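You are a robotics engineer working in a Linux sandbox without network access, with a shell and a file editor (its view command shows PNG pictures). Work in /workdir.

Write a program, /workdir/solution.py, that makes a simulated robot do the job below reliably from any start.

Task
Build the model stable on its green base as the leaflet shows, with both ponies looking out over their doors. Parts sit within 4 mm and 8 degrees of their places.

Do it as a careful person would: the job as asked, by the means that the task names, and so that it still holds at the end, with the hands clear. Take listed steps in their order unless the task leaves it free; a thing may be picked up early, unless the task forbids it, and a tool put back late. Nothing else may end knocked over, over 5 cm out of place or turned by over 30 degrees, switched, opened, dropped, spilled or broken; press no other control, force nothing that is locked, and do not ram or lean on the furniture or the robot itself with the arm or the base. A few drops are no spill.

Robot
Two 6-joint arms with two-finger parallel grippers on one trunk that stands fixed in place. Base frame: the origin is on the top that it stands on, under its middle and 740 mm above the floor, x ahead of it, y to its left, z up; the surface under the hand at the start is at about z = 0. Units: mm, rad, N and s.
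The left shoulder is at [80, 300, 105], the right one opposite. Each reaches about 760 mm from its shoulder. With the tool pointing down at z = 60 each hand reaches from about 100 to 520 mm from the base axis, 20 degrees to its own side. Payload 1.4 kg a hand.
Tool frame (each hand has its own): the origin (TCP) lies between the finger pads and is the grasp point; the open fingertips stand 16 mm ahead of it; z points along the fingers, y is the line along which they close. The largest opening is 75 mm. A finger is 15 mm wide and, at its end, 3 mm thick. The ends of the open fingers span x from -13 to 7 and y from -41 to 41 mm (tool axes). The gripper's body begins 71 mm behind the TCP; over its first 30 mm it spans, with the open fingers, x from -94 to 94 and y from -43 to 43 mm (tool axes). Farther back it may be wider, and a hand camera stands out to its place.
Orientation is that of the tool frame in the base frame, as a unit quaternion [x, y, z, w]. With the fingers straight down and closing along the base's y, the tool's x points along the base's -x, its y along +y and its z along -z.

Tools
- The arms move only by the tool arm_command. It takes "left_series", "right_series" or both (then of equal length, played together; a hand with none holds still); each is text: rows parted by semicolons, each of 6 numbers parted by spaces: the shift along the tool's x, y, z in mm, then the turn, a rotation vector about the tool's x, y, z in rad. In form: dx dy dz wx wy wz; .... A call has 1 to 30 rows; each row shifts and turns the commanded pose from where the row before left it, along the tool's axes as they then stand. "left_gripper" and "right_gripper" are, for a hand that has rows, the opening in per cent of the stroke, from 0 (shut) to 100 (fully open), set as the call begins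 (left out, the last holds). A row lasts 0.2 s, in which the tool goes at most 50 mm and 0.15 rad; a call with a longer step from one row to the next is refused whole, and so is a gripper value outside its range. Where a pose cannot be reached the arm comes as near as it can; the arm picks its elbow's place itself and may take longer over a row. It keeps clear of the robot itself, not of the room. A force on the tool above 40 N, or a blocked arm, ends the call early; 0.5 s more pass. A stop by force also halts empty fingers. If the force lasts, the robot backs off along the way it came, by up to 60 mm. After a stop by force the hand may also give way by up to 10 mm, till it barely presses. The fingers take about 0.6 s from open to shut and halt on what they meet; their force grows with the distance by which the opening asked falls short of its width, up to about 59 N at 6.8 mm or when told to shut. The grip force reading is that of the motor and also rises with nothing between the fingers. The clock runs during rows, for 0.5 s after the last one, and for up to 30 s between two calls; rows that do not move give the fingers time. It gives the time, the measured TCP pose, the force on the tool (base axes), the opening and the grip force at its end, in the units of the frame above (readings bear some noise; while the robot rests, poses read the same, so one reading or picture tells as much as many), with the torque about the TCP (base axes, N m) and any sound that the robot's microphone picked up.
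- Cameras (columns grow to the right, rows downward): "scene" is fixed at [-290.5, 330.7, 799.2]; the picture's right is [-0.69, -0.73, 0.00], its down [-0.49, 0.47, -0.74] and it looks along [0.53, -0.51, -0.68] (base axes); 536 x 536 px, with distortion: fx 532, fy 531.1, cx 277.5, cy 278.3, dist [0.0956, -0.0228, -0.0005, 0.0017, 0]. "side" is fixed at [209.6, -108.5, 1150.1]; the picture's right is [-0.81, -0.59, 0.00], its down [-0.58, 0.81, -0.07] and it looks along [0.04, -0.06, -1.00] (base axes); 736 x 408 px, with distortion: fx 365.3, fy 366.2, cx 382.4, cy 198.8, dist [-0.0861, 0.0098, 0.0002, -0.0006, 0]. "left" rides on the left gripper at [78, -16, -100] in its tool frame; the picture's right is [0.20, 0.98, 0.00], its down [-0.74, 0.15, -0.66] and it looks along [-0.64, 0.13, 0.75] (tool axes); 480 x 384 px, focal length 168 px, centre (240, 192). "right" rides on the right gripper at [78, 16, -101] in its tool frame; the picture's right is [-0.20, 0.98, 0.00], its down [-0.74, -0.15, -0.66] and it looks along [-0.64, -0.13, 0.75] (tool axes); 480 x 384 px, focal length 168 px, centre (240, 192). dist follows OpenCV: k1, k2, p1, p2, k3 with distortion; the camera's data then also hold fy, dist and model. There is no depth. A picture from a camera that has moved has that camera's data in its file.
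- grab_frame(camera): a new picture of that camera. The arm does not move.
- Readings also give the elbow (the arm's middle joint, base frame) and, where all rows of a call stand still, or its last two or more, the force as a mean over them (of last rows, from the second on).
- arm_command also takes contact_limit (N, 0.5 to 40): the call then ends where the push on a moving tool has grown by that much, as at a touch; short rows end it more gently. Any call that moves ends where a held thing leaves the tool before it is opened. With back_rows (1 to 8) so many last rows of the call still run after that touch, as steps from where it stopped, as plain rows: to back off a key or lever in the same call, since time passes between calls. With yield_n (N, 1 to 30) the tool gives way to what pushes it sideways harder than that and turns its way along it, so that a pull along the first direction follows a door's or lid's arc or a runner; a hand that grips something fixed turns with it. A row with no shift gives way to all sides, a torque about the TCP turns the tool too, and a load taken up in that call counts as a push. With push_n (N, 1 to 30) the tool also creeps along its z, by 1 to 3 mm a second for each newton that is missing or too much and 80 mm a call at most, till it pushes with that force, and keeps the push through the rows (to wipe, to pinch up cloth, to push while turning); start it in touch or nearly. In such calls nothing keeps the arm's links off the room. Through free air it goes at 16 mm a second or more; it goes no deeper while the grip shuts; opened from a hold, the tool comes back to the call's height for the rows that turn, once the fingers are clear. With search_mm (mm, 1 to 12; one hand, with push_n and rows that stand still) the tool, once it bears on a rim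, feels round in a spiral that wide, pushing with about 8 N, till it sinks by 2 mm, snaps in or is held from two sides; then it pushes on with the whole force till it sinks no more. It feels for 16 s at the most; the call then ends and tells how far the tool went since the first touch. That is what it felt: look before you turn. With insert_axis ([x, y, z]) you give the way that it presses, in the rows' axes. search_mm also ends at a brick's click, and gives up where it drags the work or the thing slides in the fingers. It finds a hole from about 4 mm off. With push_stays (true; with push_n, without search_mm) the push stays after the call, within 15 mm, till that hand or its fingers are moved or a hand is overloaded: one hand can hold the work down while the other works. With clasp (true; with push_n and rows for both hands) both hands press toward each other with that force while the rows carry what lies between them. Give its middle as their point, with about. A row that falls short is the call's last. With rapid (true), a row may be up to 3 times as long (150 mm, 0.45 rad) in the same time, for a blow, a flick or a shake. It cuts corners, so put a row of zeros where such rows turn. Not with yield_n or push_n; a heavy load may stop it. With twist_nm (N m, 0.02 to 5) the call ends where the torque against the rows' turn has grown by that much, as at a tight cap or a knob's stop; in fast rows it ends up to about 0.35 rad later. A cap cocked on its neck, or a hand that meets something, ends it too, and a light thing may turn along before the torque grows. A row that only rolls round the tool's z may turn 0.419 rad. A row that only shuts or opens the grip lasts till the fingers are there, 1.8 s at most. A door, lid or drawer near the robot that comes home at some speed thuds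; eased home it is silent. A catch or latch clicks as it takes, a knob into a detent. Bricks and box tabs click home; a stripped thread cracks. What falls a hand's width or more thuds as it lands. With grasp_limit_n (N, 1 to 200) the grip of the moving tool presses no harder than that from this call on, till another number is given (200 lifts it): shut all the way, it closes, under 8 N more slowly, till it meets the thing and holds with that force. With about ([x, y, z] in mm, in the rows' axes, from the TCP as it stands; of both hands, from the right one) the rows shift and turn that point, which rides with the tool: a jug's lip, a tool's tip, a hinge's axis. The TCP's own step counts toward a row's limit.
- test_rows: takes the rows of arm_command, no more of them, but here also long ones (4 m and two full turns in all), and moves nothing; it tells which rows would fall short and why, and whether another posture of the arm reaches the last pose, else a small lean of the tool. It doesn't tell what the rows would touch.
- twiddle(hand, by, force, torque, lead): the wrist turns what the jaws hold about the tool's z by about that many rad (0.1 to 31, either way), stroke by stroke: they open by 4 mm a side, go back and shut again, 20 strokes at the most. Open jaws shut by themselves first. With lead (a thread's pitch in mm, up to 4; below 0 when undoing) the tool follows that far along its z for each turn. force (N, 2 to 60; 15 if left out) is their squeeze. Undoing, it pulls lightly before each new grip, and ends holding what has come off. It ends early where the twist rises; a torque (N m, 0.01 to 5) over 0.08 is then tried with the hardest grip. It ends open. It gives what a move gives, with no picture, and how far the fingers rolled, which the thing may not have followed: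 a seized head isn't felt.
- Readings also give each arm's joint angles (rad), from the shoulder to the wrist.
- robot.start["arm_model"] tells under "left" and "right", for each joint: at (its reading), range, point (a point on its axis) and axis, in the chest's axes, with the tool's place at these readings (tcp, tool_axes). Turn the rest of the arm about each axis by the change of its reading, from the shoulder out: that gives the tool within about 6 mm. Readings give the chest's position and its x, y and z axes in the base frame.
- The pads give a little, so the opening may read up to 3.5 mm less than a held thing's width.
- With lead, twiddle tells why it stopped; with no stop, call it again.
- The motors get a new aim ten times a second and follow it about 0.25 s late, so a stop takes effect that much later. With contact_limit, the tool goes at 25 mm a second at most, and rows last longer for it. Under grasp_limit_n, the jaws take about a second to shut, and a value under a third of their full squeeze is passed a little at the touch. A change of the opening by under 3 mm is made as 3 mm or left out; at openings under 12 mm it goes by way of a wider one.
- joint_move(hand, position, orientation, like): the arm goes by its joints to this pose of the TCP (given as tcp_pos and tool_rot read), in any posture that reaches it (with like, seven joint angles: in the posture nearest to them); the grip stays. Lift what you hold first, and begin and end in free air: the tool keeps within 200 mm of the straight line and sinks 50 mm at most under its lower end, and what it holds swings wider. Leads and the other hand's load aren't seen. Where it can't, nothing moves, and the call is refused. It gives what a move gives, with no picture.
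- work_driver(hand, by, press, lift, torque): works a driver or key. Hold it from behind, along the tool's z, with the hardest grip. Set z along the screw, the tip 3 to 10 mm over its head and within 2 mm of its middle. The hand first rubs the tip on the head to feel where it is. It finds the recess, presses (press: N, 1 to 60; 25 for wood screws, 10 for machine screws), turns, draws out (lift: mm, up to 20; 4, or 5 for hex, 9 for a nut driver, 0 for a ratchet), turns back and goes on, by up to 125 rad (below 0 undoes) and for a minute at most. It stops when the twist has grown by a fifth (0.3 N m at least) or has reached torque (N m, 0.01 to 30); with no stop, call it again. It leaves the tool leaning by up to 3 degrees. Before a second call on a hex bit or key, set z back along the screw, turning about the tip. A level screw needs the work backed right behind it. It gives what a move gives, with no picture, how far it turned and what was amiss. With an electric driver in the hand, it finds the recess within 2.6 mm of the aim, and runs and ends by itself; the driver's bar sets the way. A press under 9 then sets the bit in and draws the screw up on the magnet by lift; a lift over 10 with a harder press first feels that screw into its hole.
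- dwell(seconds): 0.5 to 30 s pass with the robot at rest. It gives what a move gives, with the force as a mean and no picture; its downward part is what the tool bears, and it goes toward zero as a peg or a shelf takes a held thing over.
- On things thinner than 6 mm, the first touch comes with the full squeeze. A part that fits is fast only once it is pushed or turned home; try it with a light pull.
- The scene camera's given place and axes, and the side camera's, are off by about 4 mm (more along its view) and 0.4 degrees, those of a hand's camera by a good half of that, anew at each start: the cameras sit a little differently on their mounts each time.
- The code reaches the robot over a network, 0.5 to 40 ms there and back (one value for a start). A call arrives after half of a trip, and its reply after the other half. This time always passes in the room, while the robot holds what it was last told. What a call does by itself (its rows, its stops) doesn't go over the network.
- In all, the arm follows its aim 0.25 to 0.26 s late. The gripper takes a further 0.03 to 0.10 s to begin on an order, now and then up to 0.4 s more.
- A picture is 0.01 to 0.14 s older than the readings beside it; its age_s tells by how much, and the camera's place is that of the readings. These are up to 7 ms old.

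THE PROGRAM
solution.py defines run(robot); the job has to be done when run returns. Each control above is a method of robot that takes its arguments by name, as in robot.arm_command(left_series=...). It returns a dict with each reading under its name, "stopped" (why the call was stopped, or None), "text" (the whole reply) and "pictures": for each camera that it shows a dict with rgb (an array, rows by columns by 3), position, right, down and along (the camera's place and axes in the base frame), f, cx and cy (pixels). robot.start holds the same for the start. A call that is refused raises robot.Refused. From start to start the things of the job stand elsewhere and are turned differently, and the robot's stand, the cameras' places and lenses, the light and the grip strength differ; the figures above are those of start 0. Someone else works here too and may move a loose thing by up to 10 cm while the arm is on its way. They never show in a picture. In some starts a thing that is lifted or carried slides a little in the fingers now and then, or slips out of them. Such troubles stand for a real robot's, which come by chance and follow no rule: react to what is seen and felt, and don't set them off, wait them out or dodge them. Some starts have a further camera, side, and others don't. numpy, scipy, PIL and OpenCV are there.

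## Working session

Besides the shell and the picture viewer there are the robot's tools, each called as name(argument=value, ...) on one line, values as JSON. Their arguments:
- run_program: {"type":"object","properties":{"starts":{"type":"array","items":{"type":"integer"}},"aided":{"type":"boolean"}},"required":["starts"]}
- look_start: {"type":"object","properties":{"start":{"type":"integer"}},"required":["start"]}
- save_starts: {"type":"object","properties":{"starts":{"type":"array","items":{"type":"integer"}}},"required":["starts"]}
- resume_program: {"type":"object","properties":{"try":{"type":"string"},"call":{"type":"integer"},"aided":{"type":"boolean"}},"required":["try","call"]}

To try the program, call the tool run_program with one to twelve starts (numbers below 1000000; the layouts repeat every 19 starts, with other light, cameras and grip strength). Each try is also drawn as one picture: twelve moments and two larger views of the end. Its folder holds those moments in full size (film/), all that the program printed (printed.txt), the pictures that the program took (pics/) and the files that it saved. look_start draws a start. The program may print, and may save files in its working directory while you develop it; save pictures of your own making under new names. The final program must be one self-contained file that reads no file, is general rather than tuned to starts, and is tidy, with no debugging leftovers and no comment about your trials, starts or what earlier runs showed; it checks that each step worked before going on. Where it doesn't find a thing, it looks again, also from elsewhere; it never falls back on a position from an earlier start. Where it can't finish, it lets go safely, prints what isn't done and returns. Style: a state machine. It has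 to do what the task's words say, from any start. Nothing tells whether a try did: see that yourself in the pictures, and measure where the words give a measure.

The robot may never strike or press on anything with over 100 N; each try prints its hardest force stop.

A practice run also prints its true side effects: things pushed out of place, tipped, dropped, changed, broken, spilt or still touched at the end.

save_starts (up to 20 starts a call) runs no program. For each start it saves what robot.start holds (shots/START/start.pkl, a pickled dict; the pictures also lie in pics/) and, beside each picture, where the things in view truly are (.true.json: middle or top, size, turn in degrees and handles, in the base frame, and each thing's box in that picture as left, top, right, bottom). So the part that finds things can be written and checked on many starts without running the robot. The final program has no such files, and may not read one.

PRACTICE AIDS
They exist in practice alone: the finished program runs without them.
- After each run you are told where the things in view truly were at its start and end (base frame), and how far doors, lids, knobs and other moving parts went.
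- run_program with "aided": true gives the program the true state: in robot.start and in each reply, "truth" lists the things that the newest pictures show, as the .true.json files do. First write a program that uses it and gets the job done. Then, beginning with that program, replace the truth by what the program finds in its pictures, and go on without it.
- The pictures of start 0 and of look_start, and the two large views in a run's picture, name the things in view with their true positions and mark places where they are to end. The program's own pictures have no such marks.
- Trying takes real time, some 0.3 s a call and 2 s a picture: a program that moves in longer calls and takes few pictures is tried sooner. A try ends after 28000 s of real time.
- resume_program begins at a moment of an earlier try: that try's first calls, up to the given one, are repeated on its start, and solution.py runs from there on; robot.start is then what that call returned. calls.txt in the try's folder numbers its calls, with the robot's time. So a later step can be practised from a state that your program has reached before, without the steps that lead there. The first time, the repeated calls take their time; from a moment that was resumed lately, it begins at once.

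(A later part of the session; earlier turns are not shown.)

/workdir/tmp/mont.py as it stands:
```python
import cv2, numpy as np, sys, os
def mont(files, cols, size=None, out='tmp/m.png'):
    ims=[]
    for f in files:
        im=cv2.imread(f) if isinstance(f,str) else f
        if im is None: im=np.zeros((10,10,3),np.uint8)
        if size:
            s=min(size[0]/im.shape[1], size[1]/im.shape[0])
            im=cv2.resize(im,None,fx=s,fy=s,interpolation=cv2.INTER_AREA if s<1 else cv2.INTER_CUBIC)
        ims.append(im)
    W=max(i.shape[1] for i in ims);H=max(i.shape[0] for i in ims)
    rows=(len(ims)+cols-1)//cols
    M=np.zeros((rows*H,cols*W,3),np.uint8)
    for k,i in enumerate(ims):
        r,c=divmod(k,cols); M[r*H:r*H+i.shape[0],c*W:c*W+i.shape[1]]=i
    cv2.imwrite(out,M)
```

View /workdir/runs/039_start302/film.png

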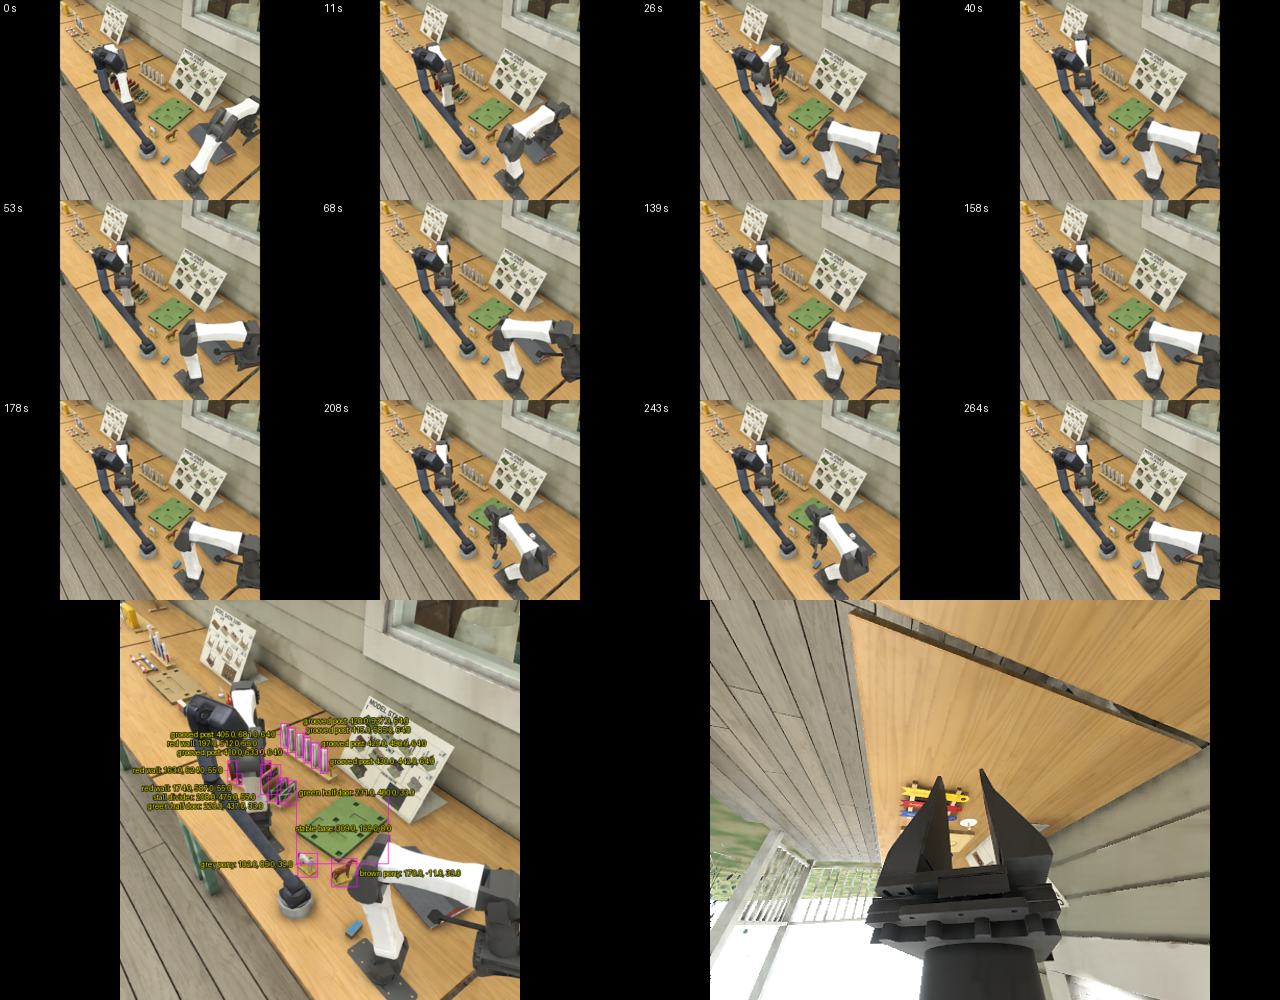

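View /workdir/runs/039_start308/film.png

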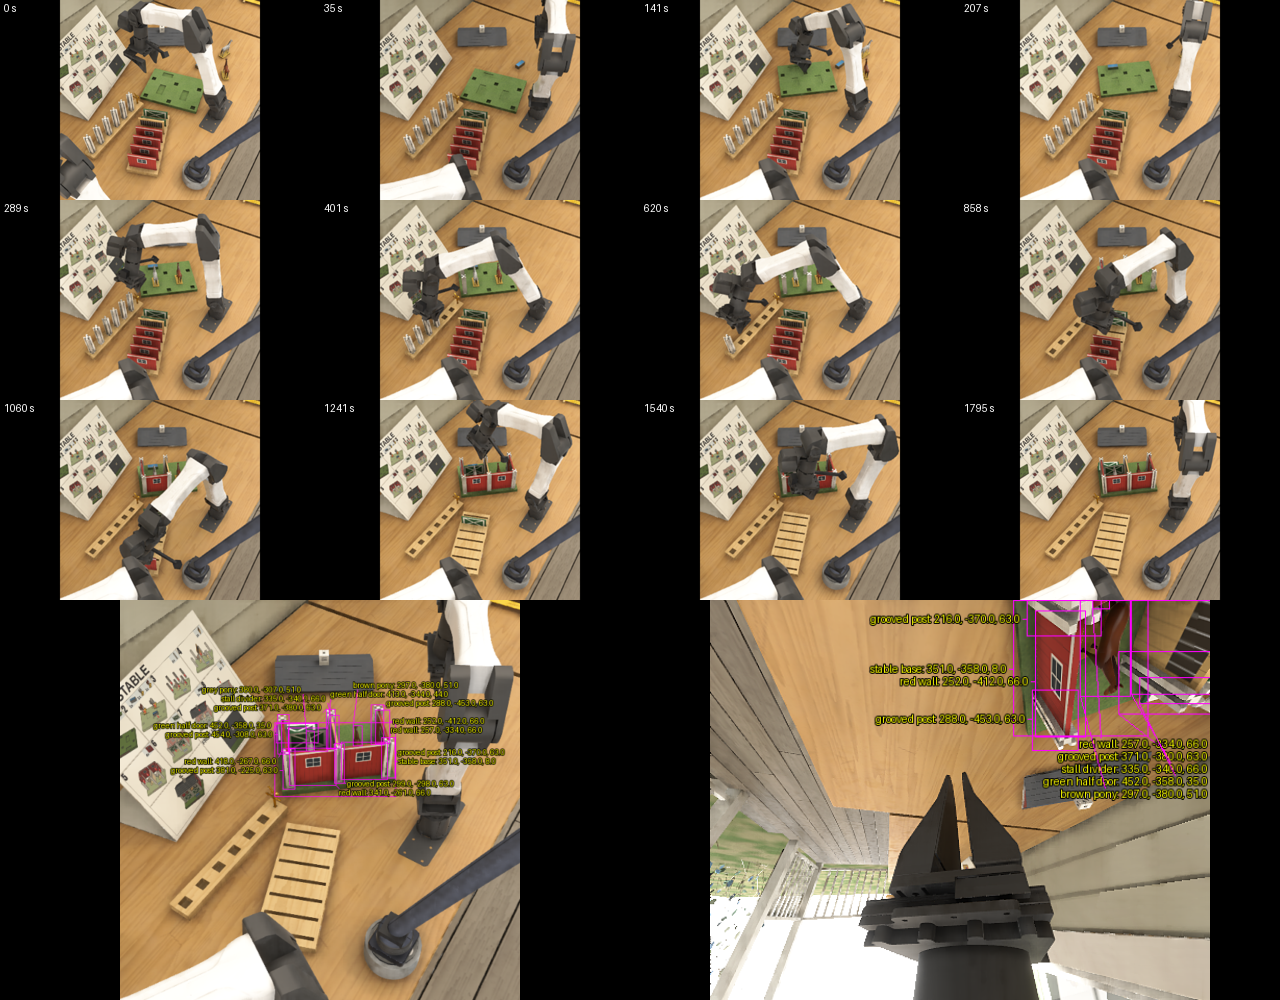

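```bash
cd /workdir && cat dev/h.py; sed -n 180,384p src/80_handling.py
```

```text
# development harness: logging, checkpoints
import sys,os,pickle,time,glob,resource
sys.path.insert(0,'/workdir/dev');sys.path.insert(0,'/workdir/tmp')
from lib import *
import lib
np.set_printoptions(precision=1,suppress=True,linewidth=170)
def d6(T): return untwist(T)*[1,1,1,1/DEG,1/DEG,1/DEG]
def xyh(T): return np.r_[T[:2,3],heading(T)/DEG]
def fmt(a):
    if isinstance(a,Frame): return a.name
    if isinstance(a,np.ndarray) and a.shape==(4,4): return '['+' '.join('%.1f'%v for v in d6(a))+']'
    if isinstance(a,np.ndarray): return '['+' '.join('%.1f'%v for v in a.ravel())+']'
    if isinstance(a,float): return '%.2f'%a
    return str(a)
def note(self,*a):
    with open('log.txt','a') as f: f.write('%d %s\n'%(getattr(self,'calls',0),' '.join(map(fmt,a))))
Room.note=note
_call=Room.call
def call(self,control,**a):
    r=_call(self,control,**a);self.calls=getattr(self,'calls',0)+1
    if r.get('stopped') or 'out of reach' in r.get('text',''): self.note('STOP',r['stopped'],' '.join(l for l in r['text'].split('\n') if not l.startswith(('left_','right_','time','chest')))[:250])
    t=r.get('text','')
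    if control=='grab_frame' and r.get('truth'):
        with open('truth.pkl','ab') as f: pickle.dump((self.calls,r['truth']),f)
    for l in t.split('\n'):
        if 'sound' in l.lower() or 'heard' in l.lower(): self.note('SOUND',l[:150])
    return r
Room.call=call
def dump(R,name,*more):
    rb=R.robot;R.robot=None;pickle.dump((R,)+more,open(name,'wb'));R.robot=rb
_shoot=Room.shoot
def shoot(R,arm,*a):
    shot=_shoot(R,arm,*a);os.makedirs('st',exist_ok=True);dump(R,'st/%04d.pkl'%R.calls,shot.arm,shot.view.rgb.astype('u1'),shot.view.focal,shot.view.centre,shot.subject)
    return shot
Room.shoot=shoot
def look(self,*a):
    R=self.room;shot=R.shoot(self,*a);R.observe(shot)
    if not shot.fitted: R.note('UNFITTED')
    return shot
Arm.look=look
_measure=Insertion.measure
@functools.cache
def _label(code,line):
    import linecache
    first=next(n for n in range(code.co_firstlineno,line+1) if 'self.measure(' in linecache.getline(code.co_filename,n))
    return dict(aim='hover',enter='dip',lower='lower').get(code.co_name,'push' if first==line else 'righted')
def measure(self,**k):
    m=_measure(self,**k);f=sys._getframe(1)
    self.room.note(_label(f.f_code,f.f_lineno),np.array(m),untwist(inverse(self.rim)@self.thing.world)[3:]/DEG,'top %.1f'%self.heights().max());return m
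Insertion.measure=measure
def refresh(R):
    vars(R).setdefault('unseen',set(R.lost))
    kinds={k.name:k for k in [BASE,POST,WALL,DIVIDER,DOOR,ROOF,TROUGH,*PONIES,VANE,LEAFLET,POST_RACK,PANEL_RACK]}
    for t in R.things: t.kind=kinds[t.kind.name];t.shape=t.kind.shape;vars(t).setdefault('failures',[])
    for a in R.arms: vars(a).setdefault('shut',bool(a.held))
    for s in R.rack_seats+[t.seat for t in R.things if t.seat]: s.kind=kinds[s.kind.name]
    for old,new in zip(sum(R.steps,[]),sum(stable_seats(R.base,R.roof),[])):
        between=old.between;vars(old).update(vars(new));old.between=between
    R.vane=next(t for t in R.things if t.kind is VANE)
    R.table.shape=TABLE_SHAPE;R.trunk.shape=TRUNK_SHAPE
    for a in R.arms:
        for f,sh in zip(a.fingers,FINGER_SHAPES): f.shape=sh
        for L in (a.limbs,a.parked_limbs):
            for f,sh in zip(L,LIMBS.values()): f.shape=sh
    return R
TABLE_SHAPE=Shape().box((-100, -1500, -20), (700, 1500, 0), "table").done();TRUNK_SHAPE=trunk_shape();FINGER_SHAPES=[finger_shape(1),finger_shape(-1)]
def drive(robot,resume=None,until=None):
    """runs the job with a checkpoint before each state; resume=(run dir, call)"""
    if robot.start['time']>0:
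        resume=[f for f in glob.glob('/workdir/runs/*_start%s/ck*_%.1f.pkl'%(os.getcwd().split('start')[-1],robot.start['time'])) if os.getcwd() not in f]
        R,job,name=pickle.load(open(sorted(resume)[-1],'rb'));R.robot=robot;refresh(R);state=getattr(job,name)
        for k,v in dict(arranged=True,moves=0,troubles=[],setbacks=0,thing=job.move and job.move.thing).items(): vars(job).setdefault(k,v)
    else: job=Job(robot);state=job.survey
    def hook(state):
        R=job.room;dump(R,'ck%d_%.1f.pkl'%(getattr(R,'calls',0),R.reply['time']),job,state.__name__);R.note('>',state.__name__,'cpu %.0f rss %d t %.0f'%(time.process_time(),resource.getrusage(resource.RUSAGE_SELF).ru_maxrss/1024,R.reply['time']))
        if until and until(job,state.__name__): raise SystemExit
    job.hook=hook
    try:
        while state:
            del job.hook;hook(state);job.hook=None
            state=job.step(state) if hasattr(job,'step') else state()
    except SystemExit: pass
    except Exception:
        import traceback;job.room.note('CRASH',traceback.format_exc()[-700:])
    return job
def placed(job): return sum(job.room.base in t.chain()[1:] for t in job.room.things)
class Insertion:
    """Sets the held thing into a seat. It is tipped so that one corner dips in first; that corner is brought to
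    the seat's corner, and from there the rest of the foot follows. A hand's own camera tells poorly how far off
    the thing is, so the other hand watches from the side where the fit is high up or has failed once."""
    HOVER, PUSH, ATTEMPTS = 5.0, 0.6, 5
    SLIP = (4, 0.4, 4, 0.01, 0.08, 0.005)

    def __init__(self, move):
        self.arm, self.room, self.thing, self.seat = move.arm, move.arm.room, move.thing, move.seat
        self.foot, self.signs, self.turn = self.thing.kind.foot, np.array(move.corner), move.turn
        self.corner, self.square = np.r_[self.signs * self.foot.half, 0], self.signs.all()
        self.inset, self.dip = self.foot.inset, self.foot.dip
        self.posts, self.offset = list(map(self.room.occupant, self.seat.between)), np.eye(4)
        self.watcher = None

    @property
    def rim(self):
        """The thing's pose when its foot is level with the rim, or with the tops of the posts."""
        return self.seat.world @ shift(z=self.seat.depth) @ self.offset @ rot_z(self.turn)

    def hand(self, inset, height, tipped=1.0):
        """The tool's pose with the low corner that far inside its place and that high over the rim."""
        return self.rim @ self.foot.tipped(self.signs, inset, height, tipped) @ inverse(self.thing.local)

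    def miss(self):
        """How far the low corner is inside its place along x and y, how high it is, and how far the other end is off
        to the side."""
        relative, inward = inverse(self.rim) @ self.thing.world, np.where(self.signs, -self.foot.sense * self.signs, 1)
        x, y, z = (apply(relative, self.corner) - self.corner) * np.r_[inward, 1]
        return x, y, z, apply(relative, -self.corner)[1] + self.corner[1]

    def heights(self):
        """How high each corner of the foot is over the rim."""
        corners = [(*self.foot.half * signs, 0) for signs in self.foot.corners]
        return apply(inverse(self.rim) @ self.thing.world, corners)[:, 2]

    def post_tops(self):
        return [apply(post.world, POST_HEIGHT * UP) for post in self.posts]

    def wedged(self):
        """Whether the panel forces its posts apart, as it does with an end that has missed its groove."""
        return self.posts and norm(np.subtract(*self.post_tops())) > apart(*(post.world for post in self.posts))[0] + 8

    def call_watcher(self):
        """Brings the other hand to where it sees the thing and stays out of this one's way."""
        arm, other = self.arm, self.arm.other
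        postures = [arm.posture] + arm.postures([self.hand(0, -self.seat.depth + self.thing.kind.drop, 0)])
        clear = [box for q in postures for box in boxes(arm.limbs_at(q), 35)]
        for viewpoint in itertools.islice(other.viewpoints(apply(self.rim, 20 * UP), clear), 3):
            with contextlib.suppress(NoWay):
                other.travel(viewpoint)
                self.watcher = other
                self.room.note("watch", viewpoint, apart(other.camera.world, self.rim)[0])
                if other.look(self.seat.parent, 1).outline(self.thing)[0] > 15:
                    return

    def watch(self):
        if self.watcher:
            shot = self.room.shoot(self.watcher, self.seat.parent)
            self.room.refit(shot, self.thing, self.arm.hold_errors(self.SLIP))
            self.room.note("watched", self.thing.local, *shot.outline(self.thing), *shot.outline(*self.room.family(self.seat.parent)))

    def measure(self, touching=True):
        if touching and (self.posts or self.thing is self.room.roof):
            self.room.sway()
        self.watch()
        self.arm.look(self.seat.parent, 0.5)
        if self.posts and not touching:
            self.offset = inverse(self.seat.world @ shift(z=self.seat.depth)) @ span(*self.post_tops())
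        return self.miss()

    def check_hold(self):
        """Looks whether the thing has slid in the fingers, and whether its seat is still there."""
        room, parent = self.room, self.seat.parent
        room.settle()
        for post in self.posts:
            room.estimate.loosen(post, (0, 0, 0, 0.008, 0.008, 0))
        if parent is room.roof:
            room.estimate.loosen(room.roof, (1, 1, 0.5, 0.005, 0.005, 0.005))
        if self.watcher:
            room.estimate.widen(self.thing, self.arm.hold_errors(self.SLIP) / 2)
            self.watch()
        shot = room.shoot(self.arm, parent, 2)
        room.refit(shot, self.thing, self.arm.hold_errors(self.SLIP))
        room.note("hold", self.thing.local, *shot.outline(self.thing), *shot.outline(*room.family(parent)))
        if shot.belies(*room.family(parent)):
            raise Trouble(f"the {parent.name} is not where it was")

    def aim(self):
        """Brings the low corner over its way in."""
        for _ in range(5):
            self.arm.slide(self.hand(self.inset, self.HOVER), step=4)
            x, y, z, aside = self.measure(touching=False)
            x, y = (x, y) - self.inset * abs(self.signs)
            if self.square:
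                good = max(abs(x), abs(y)) < 2
            else:
                good = max(abs(x) / 1.5, abs(y), abs(aside) / 2) < 0.8 or not self.seat.depth
            if good and abs(z - self.HOVER) < 2.5:
                break

    def enter(self):
        """Tries to get the foot in and tells whether it is."""
        self.arm.slide(self.hand(self.inset, -self.dip), step=3, free=False)
        self.measure()
        if self.square:
            return self.cap() if self.foot.sense < 0 else self.nestle()
        return self.thread() if self.signs.any() else self.plunge()

    def plunge(self):
        """Lets a round end find its hole; from the rim it is drawn toward the middle."""
        for _ in range(3):
            x, y, z, _ = self.miss()
            if z < -2 and max(abs(x), abs(y)) < 2:
                return True
            self.arm.slide(self.hand(0, -self.dip), step=2, free=False)
            self.measure()
        return False

    def nestle(self):
        """Pushes the low corner into the hole's corner, and rights the thing there while it goes down."""
        def cornered(height, tipped=1.0):
            force = self.rim[:3, :2] @ self.signs * self.PUSH
            return self.arm.pressing(self.hand(0, height, tipped), apply(self.rim, self.corner), force)

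        self.arm.slide(self.hand(0, -self.dip), last := cornered(-self.dip), step=2, free=False)
        x, y, z, _ = self.measure()
        if min(x, y) < -3:
            self.dip += 1.2
            return False
        if z > 0.5:
            return False
        deep = min(self.seat.depth + 2.5, 10)
        self.arm.slide(cornered(-min(self.dip + 4, deep)), cornered(-deep, 0), step=3, start=last, free=False)
        x, y, _, aside = self.measure()
        if self.seat.depth > 6:
            return self.heights().max() < -4
        middle = self.heights().mean()
        return middle < -1.2 and max(abs(x), abs(y), abs(aside)) < 0.8 - 0.6 * middle

    def thread(self):
        """Brings a panel's high end over its own way in, which takes the low corner a little past its place, and
        goes straight down."""
        past, deep, tipped = (-1.3, 18, 1) if self.posts else (-0.5, 12, 0.3)
        for _ in range(4):
            self.arm.slide(self.hand(past, -7), step=2)
            x, _, z, aside = self.measure()
            if z > -2:
                return False
            if max(abs(x - past), abs(aside)) < 1.2:
                break
        self.arm.slide(self.hand(past, -deep, tipped), step=3, free=False)
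        x, _, _, aside = self.measure()
        return self.heights().max() < -4 and (not self.posts or x > -3.3 and abs(aside) < 2.8)

    def cap(self):
        """Draws the roof's low corner against its post, so that the far sides are clear of theirs, and levels it."""
        self.arm.slide(self.hand(-2.5, -self.dip - 1), step=2, free=False)
        if self.measure()[2] > -1:
            self.inset += 1.5
            return False
        for _ in range(3):
            self.arm.slide(self.hand(-2, -self.seat.depth - 2.5, 0), step=3, free=False)
            self.measure()
            if 2 * self.heights().max() - self.heights().mean() < -1:
                return True
        return False

    def lower(self):
        """Takes the thing down to where it is let go, easing it where it sticks. Tells whether it got there."""
        self.offset, bottom = np.eye(4), -self.seat.depth + (self.thing.kind.drop if self.posts else 0) - 1
        for height in [*np.arange(-40, bottom + 5, -35), bottom]:
            for _ in range(3):
                self.arm.slide(self.hand(0, height, 0), step=5, free=False)
                z = self.measure()[2]
                if self.wedged():
                    return False
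                if z < height + 5:
                    break
                self.room.note("STICKS")
                self.arm.slide(self.hand(0, z + 3, 0), step=4, free=False)
            else:
                return False
        return True

    def lift(self):
        height = max(-self.heights().min(), 0) + self.HOVER + 2
        self.arm.slide(shift(z=height) @ self.arm.tool.world, step=4, free=False)

    def run(self):
        self.room.note("signs", self.signs)
        heights = self.HOVER + np.array([5, 1] if self.posts else [15, 10, 5, 1])
        starts = [self.hand(self.inset, height) for height in heights]
        self.arm.travel(next((T for T in starts if solve(self.arm.tool.shoulder, T, 0.01) is not None), starts[-1]))
        for attempt in range(self.ATTEMPTS):
            if not self.watcher and (attempt or self.thing.failures or self.rim[2, 3] > 100):
                with contextlib.suppress(NoWay):
                    self.call_watcher()
            self.check_hold()
            self.aim()
            if (not self.seat.depth or self.enter()) and self.lower():
                return let_go(self.arm, self.thing, self.seat)
            self.room.note("RETRY")
            self.lift()
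        raise Trouble(f"the {self.thing.name} does not go in")
```

```bash
cd /workdir && awk '$2>1225{printf "%s %s %s; ", $1,int($2),substr($4,1,1)}' runs/039_start308/calls.txt | cut -c1-3500; echo; ls runs/039_start308/pics | grep png | sort -n | tail -130 | sed 's/.png//' | tr '\n' ' '
```

```text
752 1230 a; 753 1231 a; 754 1234 a; 755 1234 g; 756 1240 a; 757 1240 g; 758 1247 a; 759 1247 g; 760 1249 a; 761 1252 a; 762 1252 g; 763 1253 a; 764 1253 g; 765 1254 a; 766 1254 g; 767 1256 a; 768 1256 g; 769 1257 a; 770 1258 a; 771 1260 a; 772 1260 g; 773 1262 a; 774 1268 a; 775 1270 a; 776 1277 a; 777 1278 a; 778 1278 g; 779 1280 a; 780 1280 g; 781 1283 a; 782 1283 g; 783 1284 g; 784 1285 g; 785 1287 a; 786 1288 a; 787 1289 a; 788 1294 a; 789 1297 a; 790 1297 g; 791 1300 a; 792 1300 g; 793 1303 a; 794 1303 g; 795 1305 a; 796 1305 g; 797 1311 a; 798 1311 g; 799 1315 a; 800 1315 g; 801 1318 a; 802 1318 g; 803 1320 a; 804 1325 a; 805 1325 g; 806 1328 a; 807 1328 g; 808 1331 a; 809 1331 g; 810 1333 a; 811 1333 g; 812 1339 a; 813 1339 g; 814 1342 a; 815 1342 g; 816 1345 a; 817 1345 g; 818 1347 a; 819 1369 a; 820 1369 g; 821 1372 a; 822 1372 g; 823 1375 a; 824 1375 g; 825 1377 a; 826 1377 g; 827 1383 a; 828 1383 g; 829 1387 a; 830 1387 g; 831 1390 a; 832 1390 g; 833 1392 a; 834 1397 a; 835 1397 g; 836 1400 a; 837 1400 g; 838 1403 a; 839 1403 g; 840 1406 a; 841 1406 g; 842 1411 a; 843 1411 g; 844 1415 a; 845 1415 g; 846 1418 a; 847 1418 g; 848 1419 a; 849 1442 a; 850 1442 g; 851 1444 a; 852 1444 g; 853 1447 a; 854 1447 g; 855 1450 a; 856 1450 g; 857 1456 a; 858 1456 g; 859 1459 a; 860 1459 g; 861 1463 a; 862 1463 g; 863 1465 a; 864 1470 a; 865 1470 g; 866 1473 a; 867 1473 g; 868 1476 a; 869 1476 g; 870 1478 a; 871 1478 g; 872 1484 a; 873 1484 g; 874 1487 a; 875 1487 g; 876 1490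 a; 877 1490 g; 878 1492 a; 879 1512 a; 880 1512 g; 881 1515 a; 882 1515 g; 883 1517 a; 884 1517 g; 885 1520 a; 886 1520 g; 887 1526 a; 888 1526 g; 889 1529 a; 890 1529 g; 891 1533 a; 892 1533 g; 893 1535 a; 894 1540 a; 895 1540 g; 896 1543 a; 897 1543 g; 898 1546 a; 899 1546 g; 900 1548 a; 901 1548 g; 902 1554 a; 903 1554 g; 904 1557 a; 905 1557 g; 906 1560 a; 907 1560 g; 908 1562 a; 909 1577 a; 910 1577 g; 911 1580 a; 912 1580 g; 913 1582 a; 914 1582 g; 915 1590 a; 916 1590 g; 917 1593 a; 918 1593 g; 919 1596 a; 920 1596 g; 921 1598 a; 922 1598 g; 923 1604 a; 924 1604 g; 925 1608 a; 926 1608 g; 927 1611 a; 928 1611 g; 929 1613 a; 930 1618 a; 931 1618 g; 932 1621 a; 933 1621 g; 934 1624 a; 935 1624 g; 936 1627 a; 937 1627 g; 938 1632 a; 939 1632 g; 940 1636 a; 941 1636 g; 942 1639 a; 943 1639 g; 944 1640 a; 945 1661 a; 946 1661 g; 947 1664 a; 948 1664 g; 949 1667 a; 950 1667 g; 951 1670 a; 952 1670 g; 953 1676 a; 954 1676 g; 955 1679 a; 956 1679 g; 957 1682 a; 958 1682 g; 959 1684 a; 960 1689 a; 961 1689 g; 962 1692 a; 963 1692 g; 964 1695 a; 965 1695 g; 966 1698 a; 967 1698 g; 968 1703 a; 969 1703 g; 970 1706 a; 971 1706 g; 972 1710 a; 973 1710 g; 974 1711 a; 975 1731 a; 976 1731 g; 977 1734 a; 978 1734 g; 979 1736 a; 980 1736 g; 981 1744 a; 982 1744 g; 983 1747 a; 984 1747 g; 985 1750 a; 986 1750 g; 987 1753 a; 988 1753 g; 989 1758 a; 990 1758 g; 991 1762 a; 992 1762 g; 993 1765 a; 994 1765 g; 995 1767 a; 996 1772 a; 997 1772 g; 998 1775 a; 999 1775 g; 1000 1778 a; 1001 1778 g; 1002 1781 a; 1003 1781 g; 1004 1786 a; 1005 1786 g; 1006 1789 a; 1007 1789 g; 1008 1792 a; 1009 1792 g; 1010 1794 a; 

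782_right 784_left 785_right 787_left 788_right 790_left 791_right 793_left 794_right 796_left 797_right 799_left 800_right 807_right 810_right 812_right 815_right 817_right 819_right 821_right 825_right 831_left 833_left 835_left 836_left 837_right 843_left 845_left 847_left 849_left 852_left 854_left 856_left 859_right 861_right 863_right 865_right 867_right 869_right 871_right 874_left 876_left 878_left 880_left 883_left 885_left 887_left 890_right 892_right 894_right 896_right 898_right 900_right 902_right 905_left 907_left 909_left 911_left 913_left 916_left 918_left 921_right 923_right 925_right 927_right 929_right 931_right 933_right 936_left 938_left 940_left 942_left 944_left 946_left 948_left 952_right 954_right 956_right 958_right 960_right 962_right 964_right 967_left 969_left 971_left 973_left 975_left 977_left 979_left 981_left 983_left 985_left 988_right 991_right 993_right 995_right 997_right 999_right 1001_right 1004_left 1006_left 1008_left 1010_left 1012_left 1014_left 1016_left 1019_right 1021_right 1023_right 1025_right 1027_right 1030_right 1032_right 1035_left 1037_left 1039_left 1041_left 1043_left 1045_left 1047_left 1049_left 1051_left 1053_left 1056_right 1058_right 1060_right 1062_right 1064_right 1066_right 1068_right 
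```

```bash
cd /workdir && cat > tmp/pics.py <<'E'
import sys,cv2,glob,os,numpy as np
from mont import mont
d=sys.argv[1];a,b=map(int,sys.argv[2].split('-'));sc=float(sys.argv[3]) if len(sys.argv)>3 else .7
ims=[]
for p in sorted(glob.glob('/workdir/runs/%s/pics/*.png'%d),key=lambda f:int(os.path.basename(f).split('_')[0])):
    n=os.path.basename(p)[:-4]
    if a<=int(n.split('_')[0])<=b:
        im=cv2.resize(cv2.imread(p)[:260,40:440],None,fx=sc,fy=sc,interpolation=cv2.INTER_AREA);cv2.putText(im,n,(3,15),0,.5,(255,0,0),2);ims.append(im)
mont(ims,int(1400/(400*sc)))
E
./r tmp/pics.py 039_start308 805-846 0.85; sed -n 1,153p src/80_handling.py
```

```text
# ---------------------------------------------------------------- looking for things

def survey(room):
    """Looks over the table with both hands' cameras and seeks what is lost."""
    shots = []
    for arm in room.arms * (not room.known()):
        reach, bearing = norm((arm.tool.world[:3, 3] - arm.tool.shoulder)[:2]), arm.posture[0] * SIDES[arm.side] / DEG
        arm.slide(arm.station(reach, 180, 15, bearing), arm.station(200, 185, 9, bearing), step=20)
        arm.grip(30)
    for arm in room.arms:
        room.use(arm)
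        jitter = room.estimate.random.uniform(-12, 12) * bool(room.known())
        for reach, height, tilt, bearings in ((200, 185, 9, (-45, -5, 35, 72)), (220, 268, 28, (-40, 10, 60))):
            for bearing in bearings:
                with contextlib.suppress(NoWay):
                    arm.travel(arm.station(reach, height, tilt, bearing + jitter))
                    shots.append(room.shoot(arm))
        arm.park()
    for thing in room.loose * 2:
        if thing in room.lost and room.find(thing, shots) and thing in (room.panel_rack, room.roof, room.leaflet):
            for shot in shots:
                room.observe(shot)
    for shot in shots:
        room.observe(shot)
    room.read(room.reply)


def inspect(room, thing, arm=None):
    """Has a close look at a thing. If it is not where it was thought to be, seeks it, also from elsewhere."""
    arm, whole, shots = room.use(arm or room.nearest_arm(thing)), thing.chain()[-1], []
    for viewpoint in itertools.islice(arm.viewpoints(apply(thing.world, thing.shape.corners.mean(0))), 3):
        arm.travel(viewpoint)
        shots.append(shot := room.shoot(arm, thing, 3))
        room.refit(shot, whole, whole.root(12 * room.ON_TABLE))
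        room.note("inspect", thing, *shot.outline(thing), *shot.outline(*room.family(whole)))
        if thing in room.ponies:
            room.tell_head_from_tail(thing, shots)
        for part in room.family(whole) * (whole is not room.base):
            expected, found = shot.outline(part)
            if any(part.kind.leans) and found < 0.7 * expected - 4:
                room.refit(shot, part, part.root((0.5, 0.5, 0, *part.kind.leans, 0.005)))
        if shot.share(*room.family(whole)) > 0.45 and not shot.belies(thing):
            return
    room.note("SEEK", whole)
    room.lost.add(whole)
    if not room.find(whole, shots):
        raise Trouble(f"the {whole.name} is not where it was")


# ---------------------------------------------------------------- handling parts

def take(arm, thing, grip):
    """Goes to a thing with open fingers, looking as it goes, and shuts them on it. Tells its pose in the hand."""
    room, kind = arm.room, thing.kind
    arm.withdraw()
    arm.grip(grip.width + 2 * kind.room)
    entry = Planner(room, thing, 1).way_in(arm, grip, thing.world, kind.room)
    if entry is None:
        raise Trouble(f"there is no way to the {thing.name}")
    back = entry[:3, 3] - (thing.world @ grip.pose)[:3, 3]
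    arm.travel(entry)
    shot = arm.look(thing, 1.5)
    for part in (1, 0.5, 0, 0, 0, 0):
        if shot.belies(*room.family(thing.chain()[-1])):
            raise Trouble(f"the {thing.name} is not where it was")
        arm.slide(pose(p=part * back) @ thing.world @ grip.pose, step=8)
        shot = arm.look(thing, 0.3)
        miss = untwist(inverse(arm.tool.world) @ thing.world @ grip.pose)
        room.note("take", thing, inverse(thing.world @ grip.pose) @ pose(p=-part * back) @ arm.tool.world, *shot.outline(thing), *shot.outline(*room.family(thing.chain()[-1])))
        if not part and norm(miss[:3]) < 3:
            break
    if norm(miss[:3]) > 5:
        raise Trouble(f"the fingers do not get to the {thing.name}")
    arm.grip(0, grasp_limit_n=kind.force)
    arm.send([arm.command] * 3)
    room.note("opening %.1f" % arm.opening)
    if abs(arm.opening - grip.width + 1) > 3:
        raise Trouble(f"the fingers missed the {thing.name}")
    return twist(miss * (1, 0, 1, 0, 1, 0)) @ inverse(grip.pose)


def pick_up(move):
    """Takes a thing and draws it out of its seat, upright so that it does not jam there."""
    arm, thing, room, seat = move.arm, move.thing, move.arm.room, move.thing.seat
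    in_hand = take(arm, thing, move.grip)
    low, leans = upright(thing.world) @ inverse(in_hand), lean(thing.world) > 2 * DEG
    room.estimate.put(thing, arm.tool, in_hand, np.zeros(6))
    arm.held, arm.held_width, thing.seat = thing, move.grip.width, None
    room.estimate.widen(thing, arm.hold_errors((1, 0.4, 1, 0.015, 0.02, 0.015)))
    arm.slide(*[low] * int(leans), shift(z=10 + (seat.depth if seat else 0)) @ low, step=5, free=False)
    shot = arm.look(seat and seat.parent, 1.5)
    room.note("in hand", thing, thing.local @ move.grip.pose, *shot.outline(thing), "opening %.1f" % arm.opening)
    if seat and shot.belies(*room.family(seat.parent)):
        arm.slide(low, step=5, free=False)
        whole = seat.parent.chain()[-1]
        room.refit(room.shoot(arm), whole, whole.root(12 * room.ON_TABLE))
        if apart(thing.world, seat.world)[0] < 4:
            let_go(arm, thing, seat)
        raise Trouble(f"the {seat.parent.name} comes up with the {thing.name}")


def slide_base(move):
    """Drags the base over the table, pulling the farther the more it lags."""
    arm, base, goal, room = move.arm, move.thing, move.seat.world, move.arm.room
    take(arm, base, move.grip)
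    aim = arm.tool.world
    for _ in range(3):
        held, start, aim = inverse(arm.tool.world) @ base.world, aim, goal @ inverse(base.world) @ aim
        arm.slide(aim, start=start, step=6, free=False)
        room.stand(base, arm.tool.world @ held, 4)
        arm.look(base)
        room.note("drag", base, inverse(goal) @ base.world)
        distance, angle = apart(base.world, goal)
        if distance < 5 and angle < 2 * DEG:
            break
    arm.release()
    arm.withdraw()
    arm.look(base, 3)


def let_go(arm, thing, seat):
    """Opens the fingers, which leaves the thing in its seat."""
    arm.release()
    if seat.parent is None:
        arm.room.stand(thing, thing.world, 2)
    else:
        thing.seat = seat
        arm.room.estimate.put(thing, seat.parent, seat.local, np.zeros(6))
    arm.withdraw()


def put_down(arm):
    """Lowers what is held onto the freest spot of the table, however it lies in the fingers."""
    def gap(T):
        q = solve(arm.tool.shoulder, T, 0.05)
        return -np.inf if q is None else space.arm_gap(arm.tool, q, hand)

    space, hand, corners = arm.room.space(arm, arm.held, table=False), arm.balls(), arm.held.shape.corners
    spots = [arm.station(reach, 0, tilt, bearing) for reach in (200, 260, 320) for tilt in (10, 25, 40)
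             for bearing in range(-40, 61, 10)]
    spot = max((shift(z=-apply(T, apply(arm.held.local, corners))[:, 2].min()) @ T for T in spots), key=gap)
    arm.travel(shift(z=30) @ spot)
    arm.slide(spot, step=5, free=False)


def swivel(move):
    """Turns the vane in its hole."""
    arm, vane = move.arm, move.thing
    hand = shift(z=2) @ inverse(take(arm, vane, move.grip))
    arm.slide(*(T @ hand for T in line(vane.world, move.seat.world, 15, 0.2)), free=False)
    let_go(arm, vane, move.seat)
```

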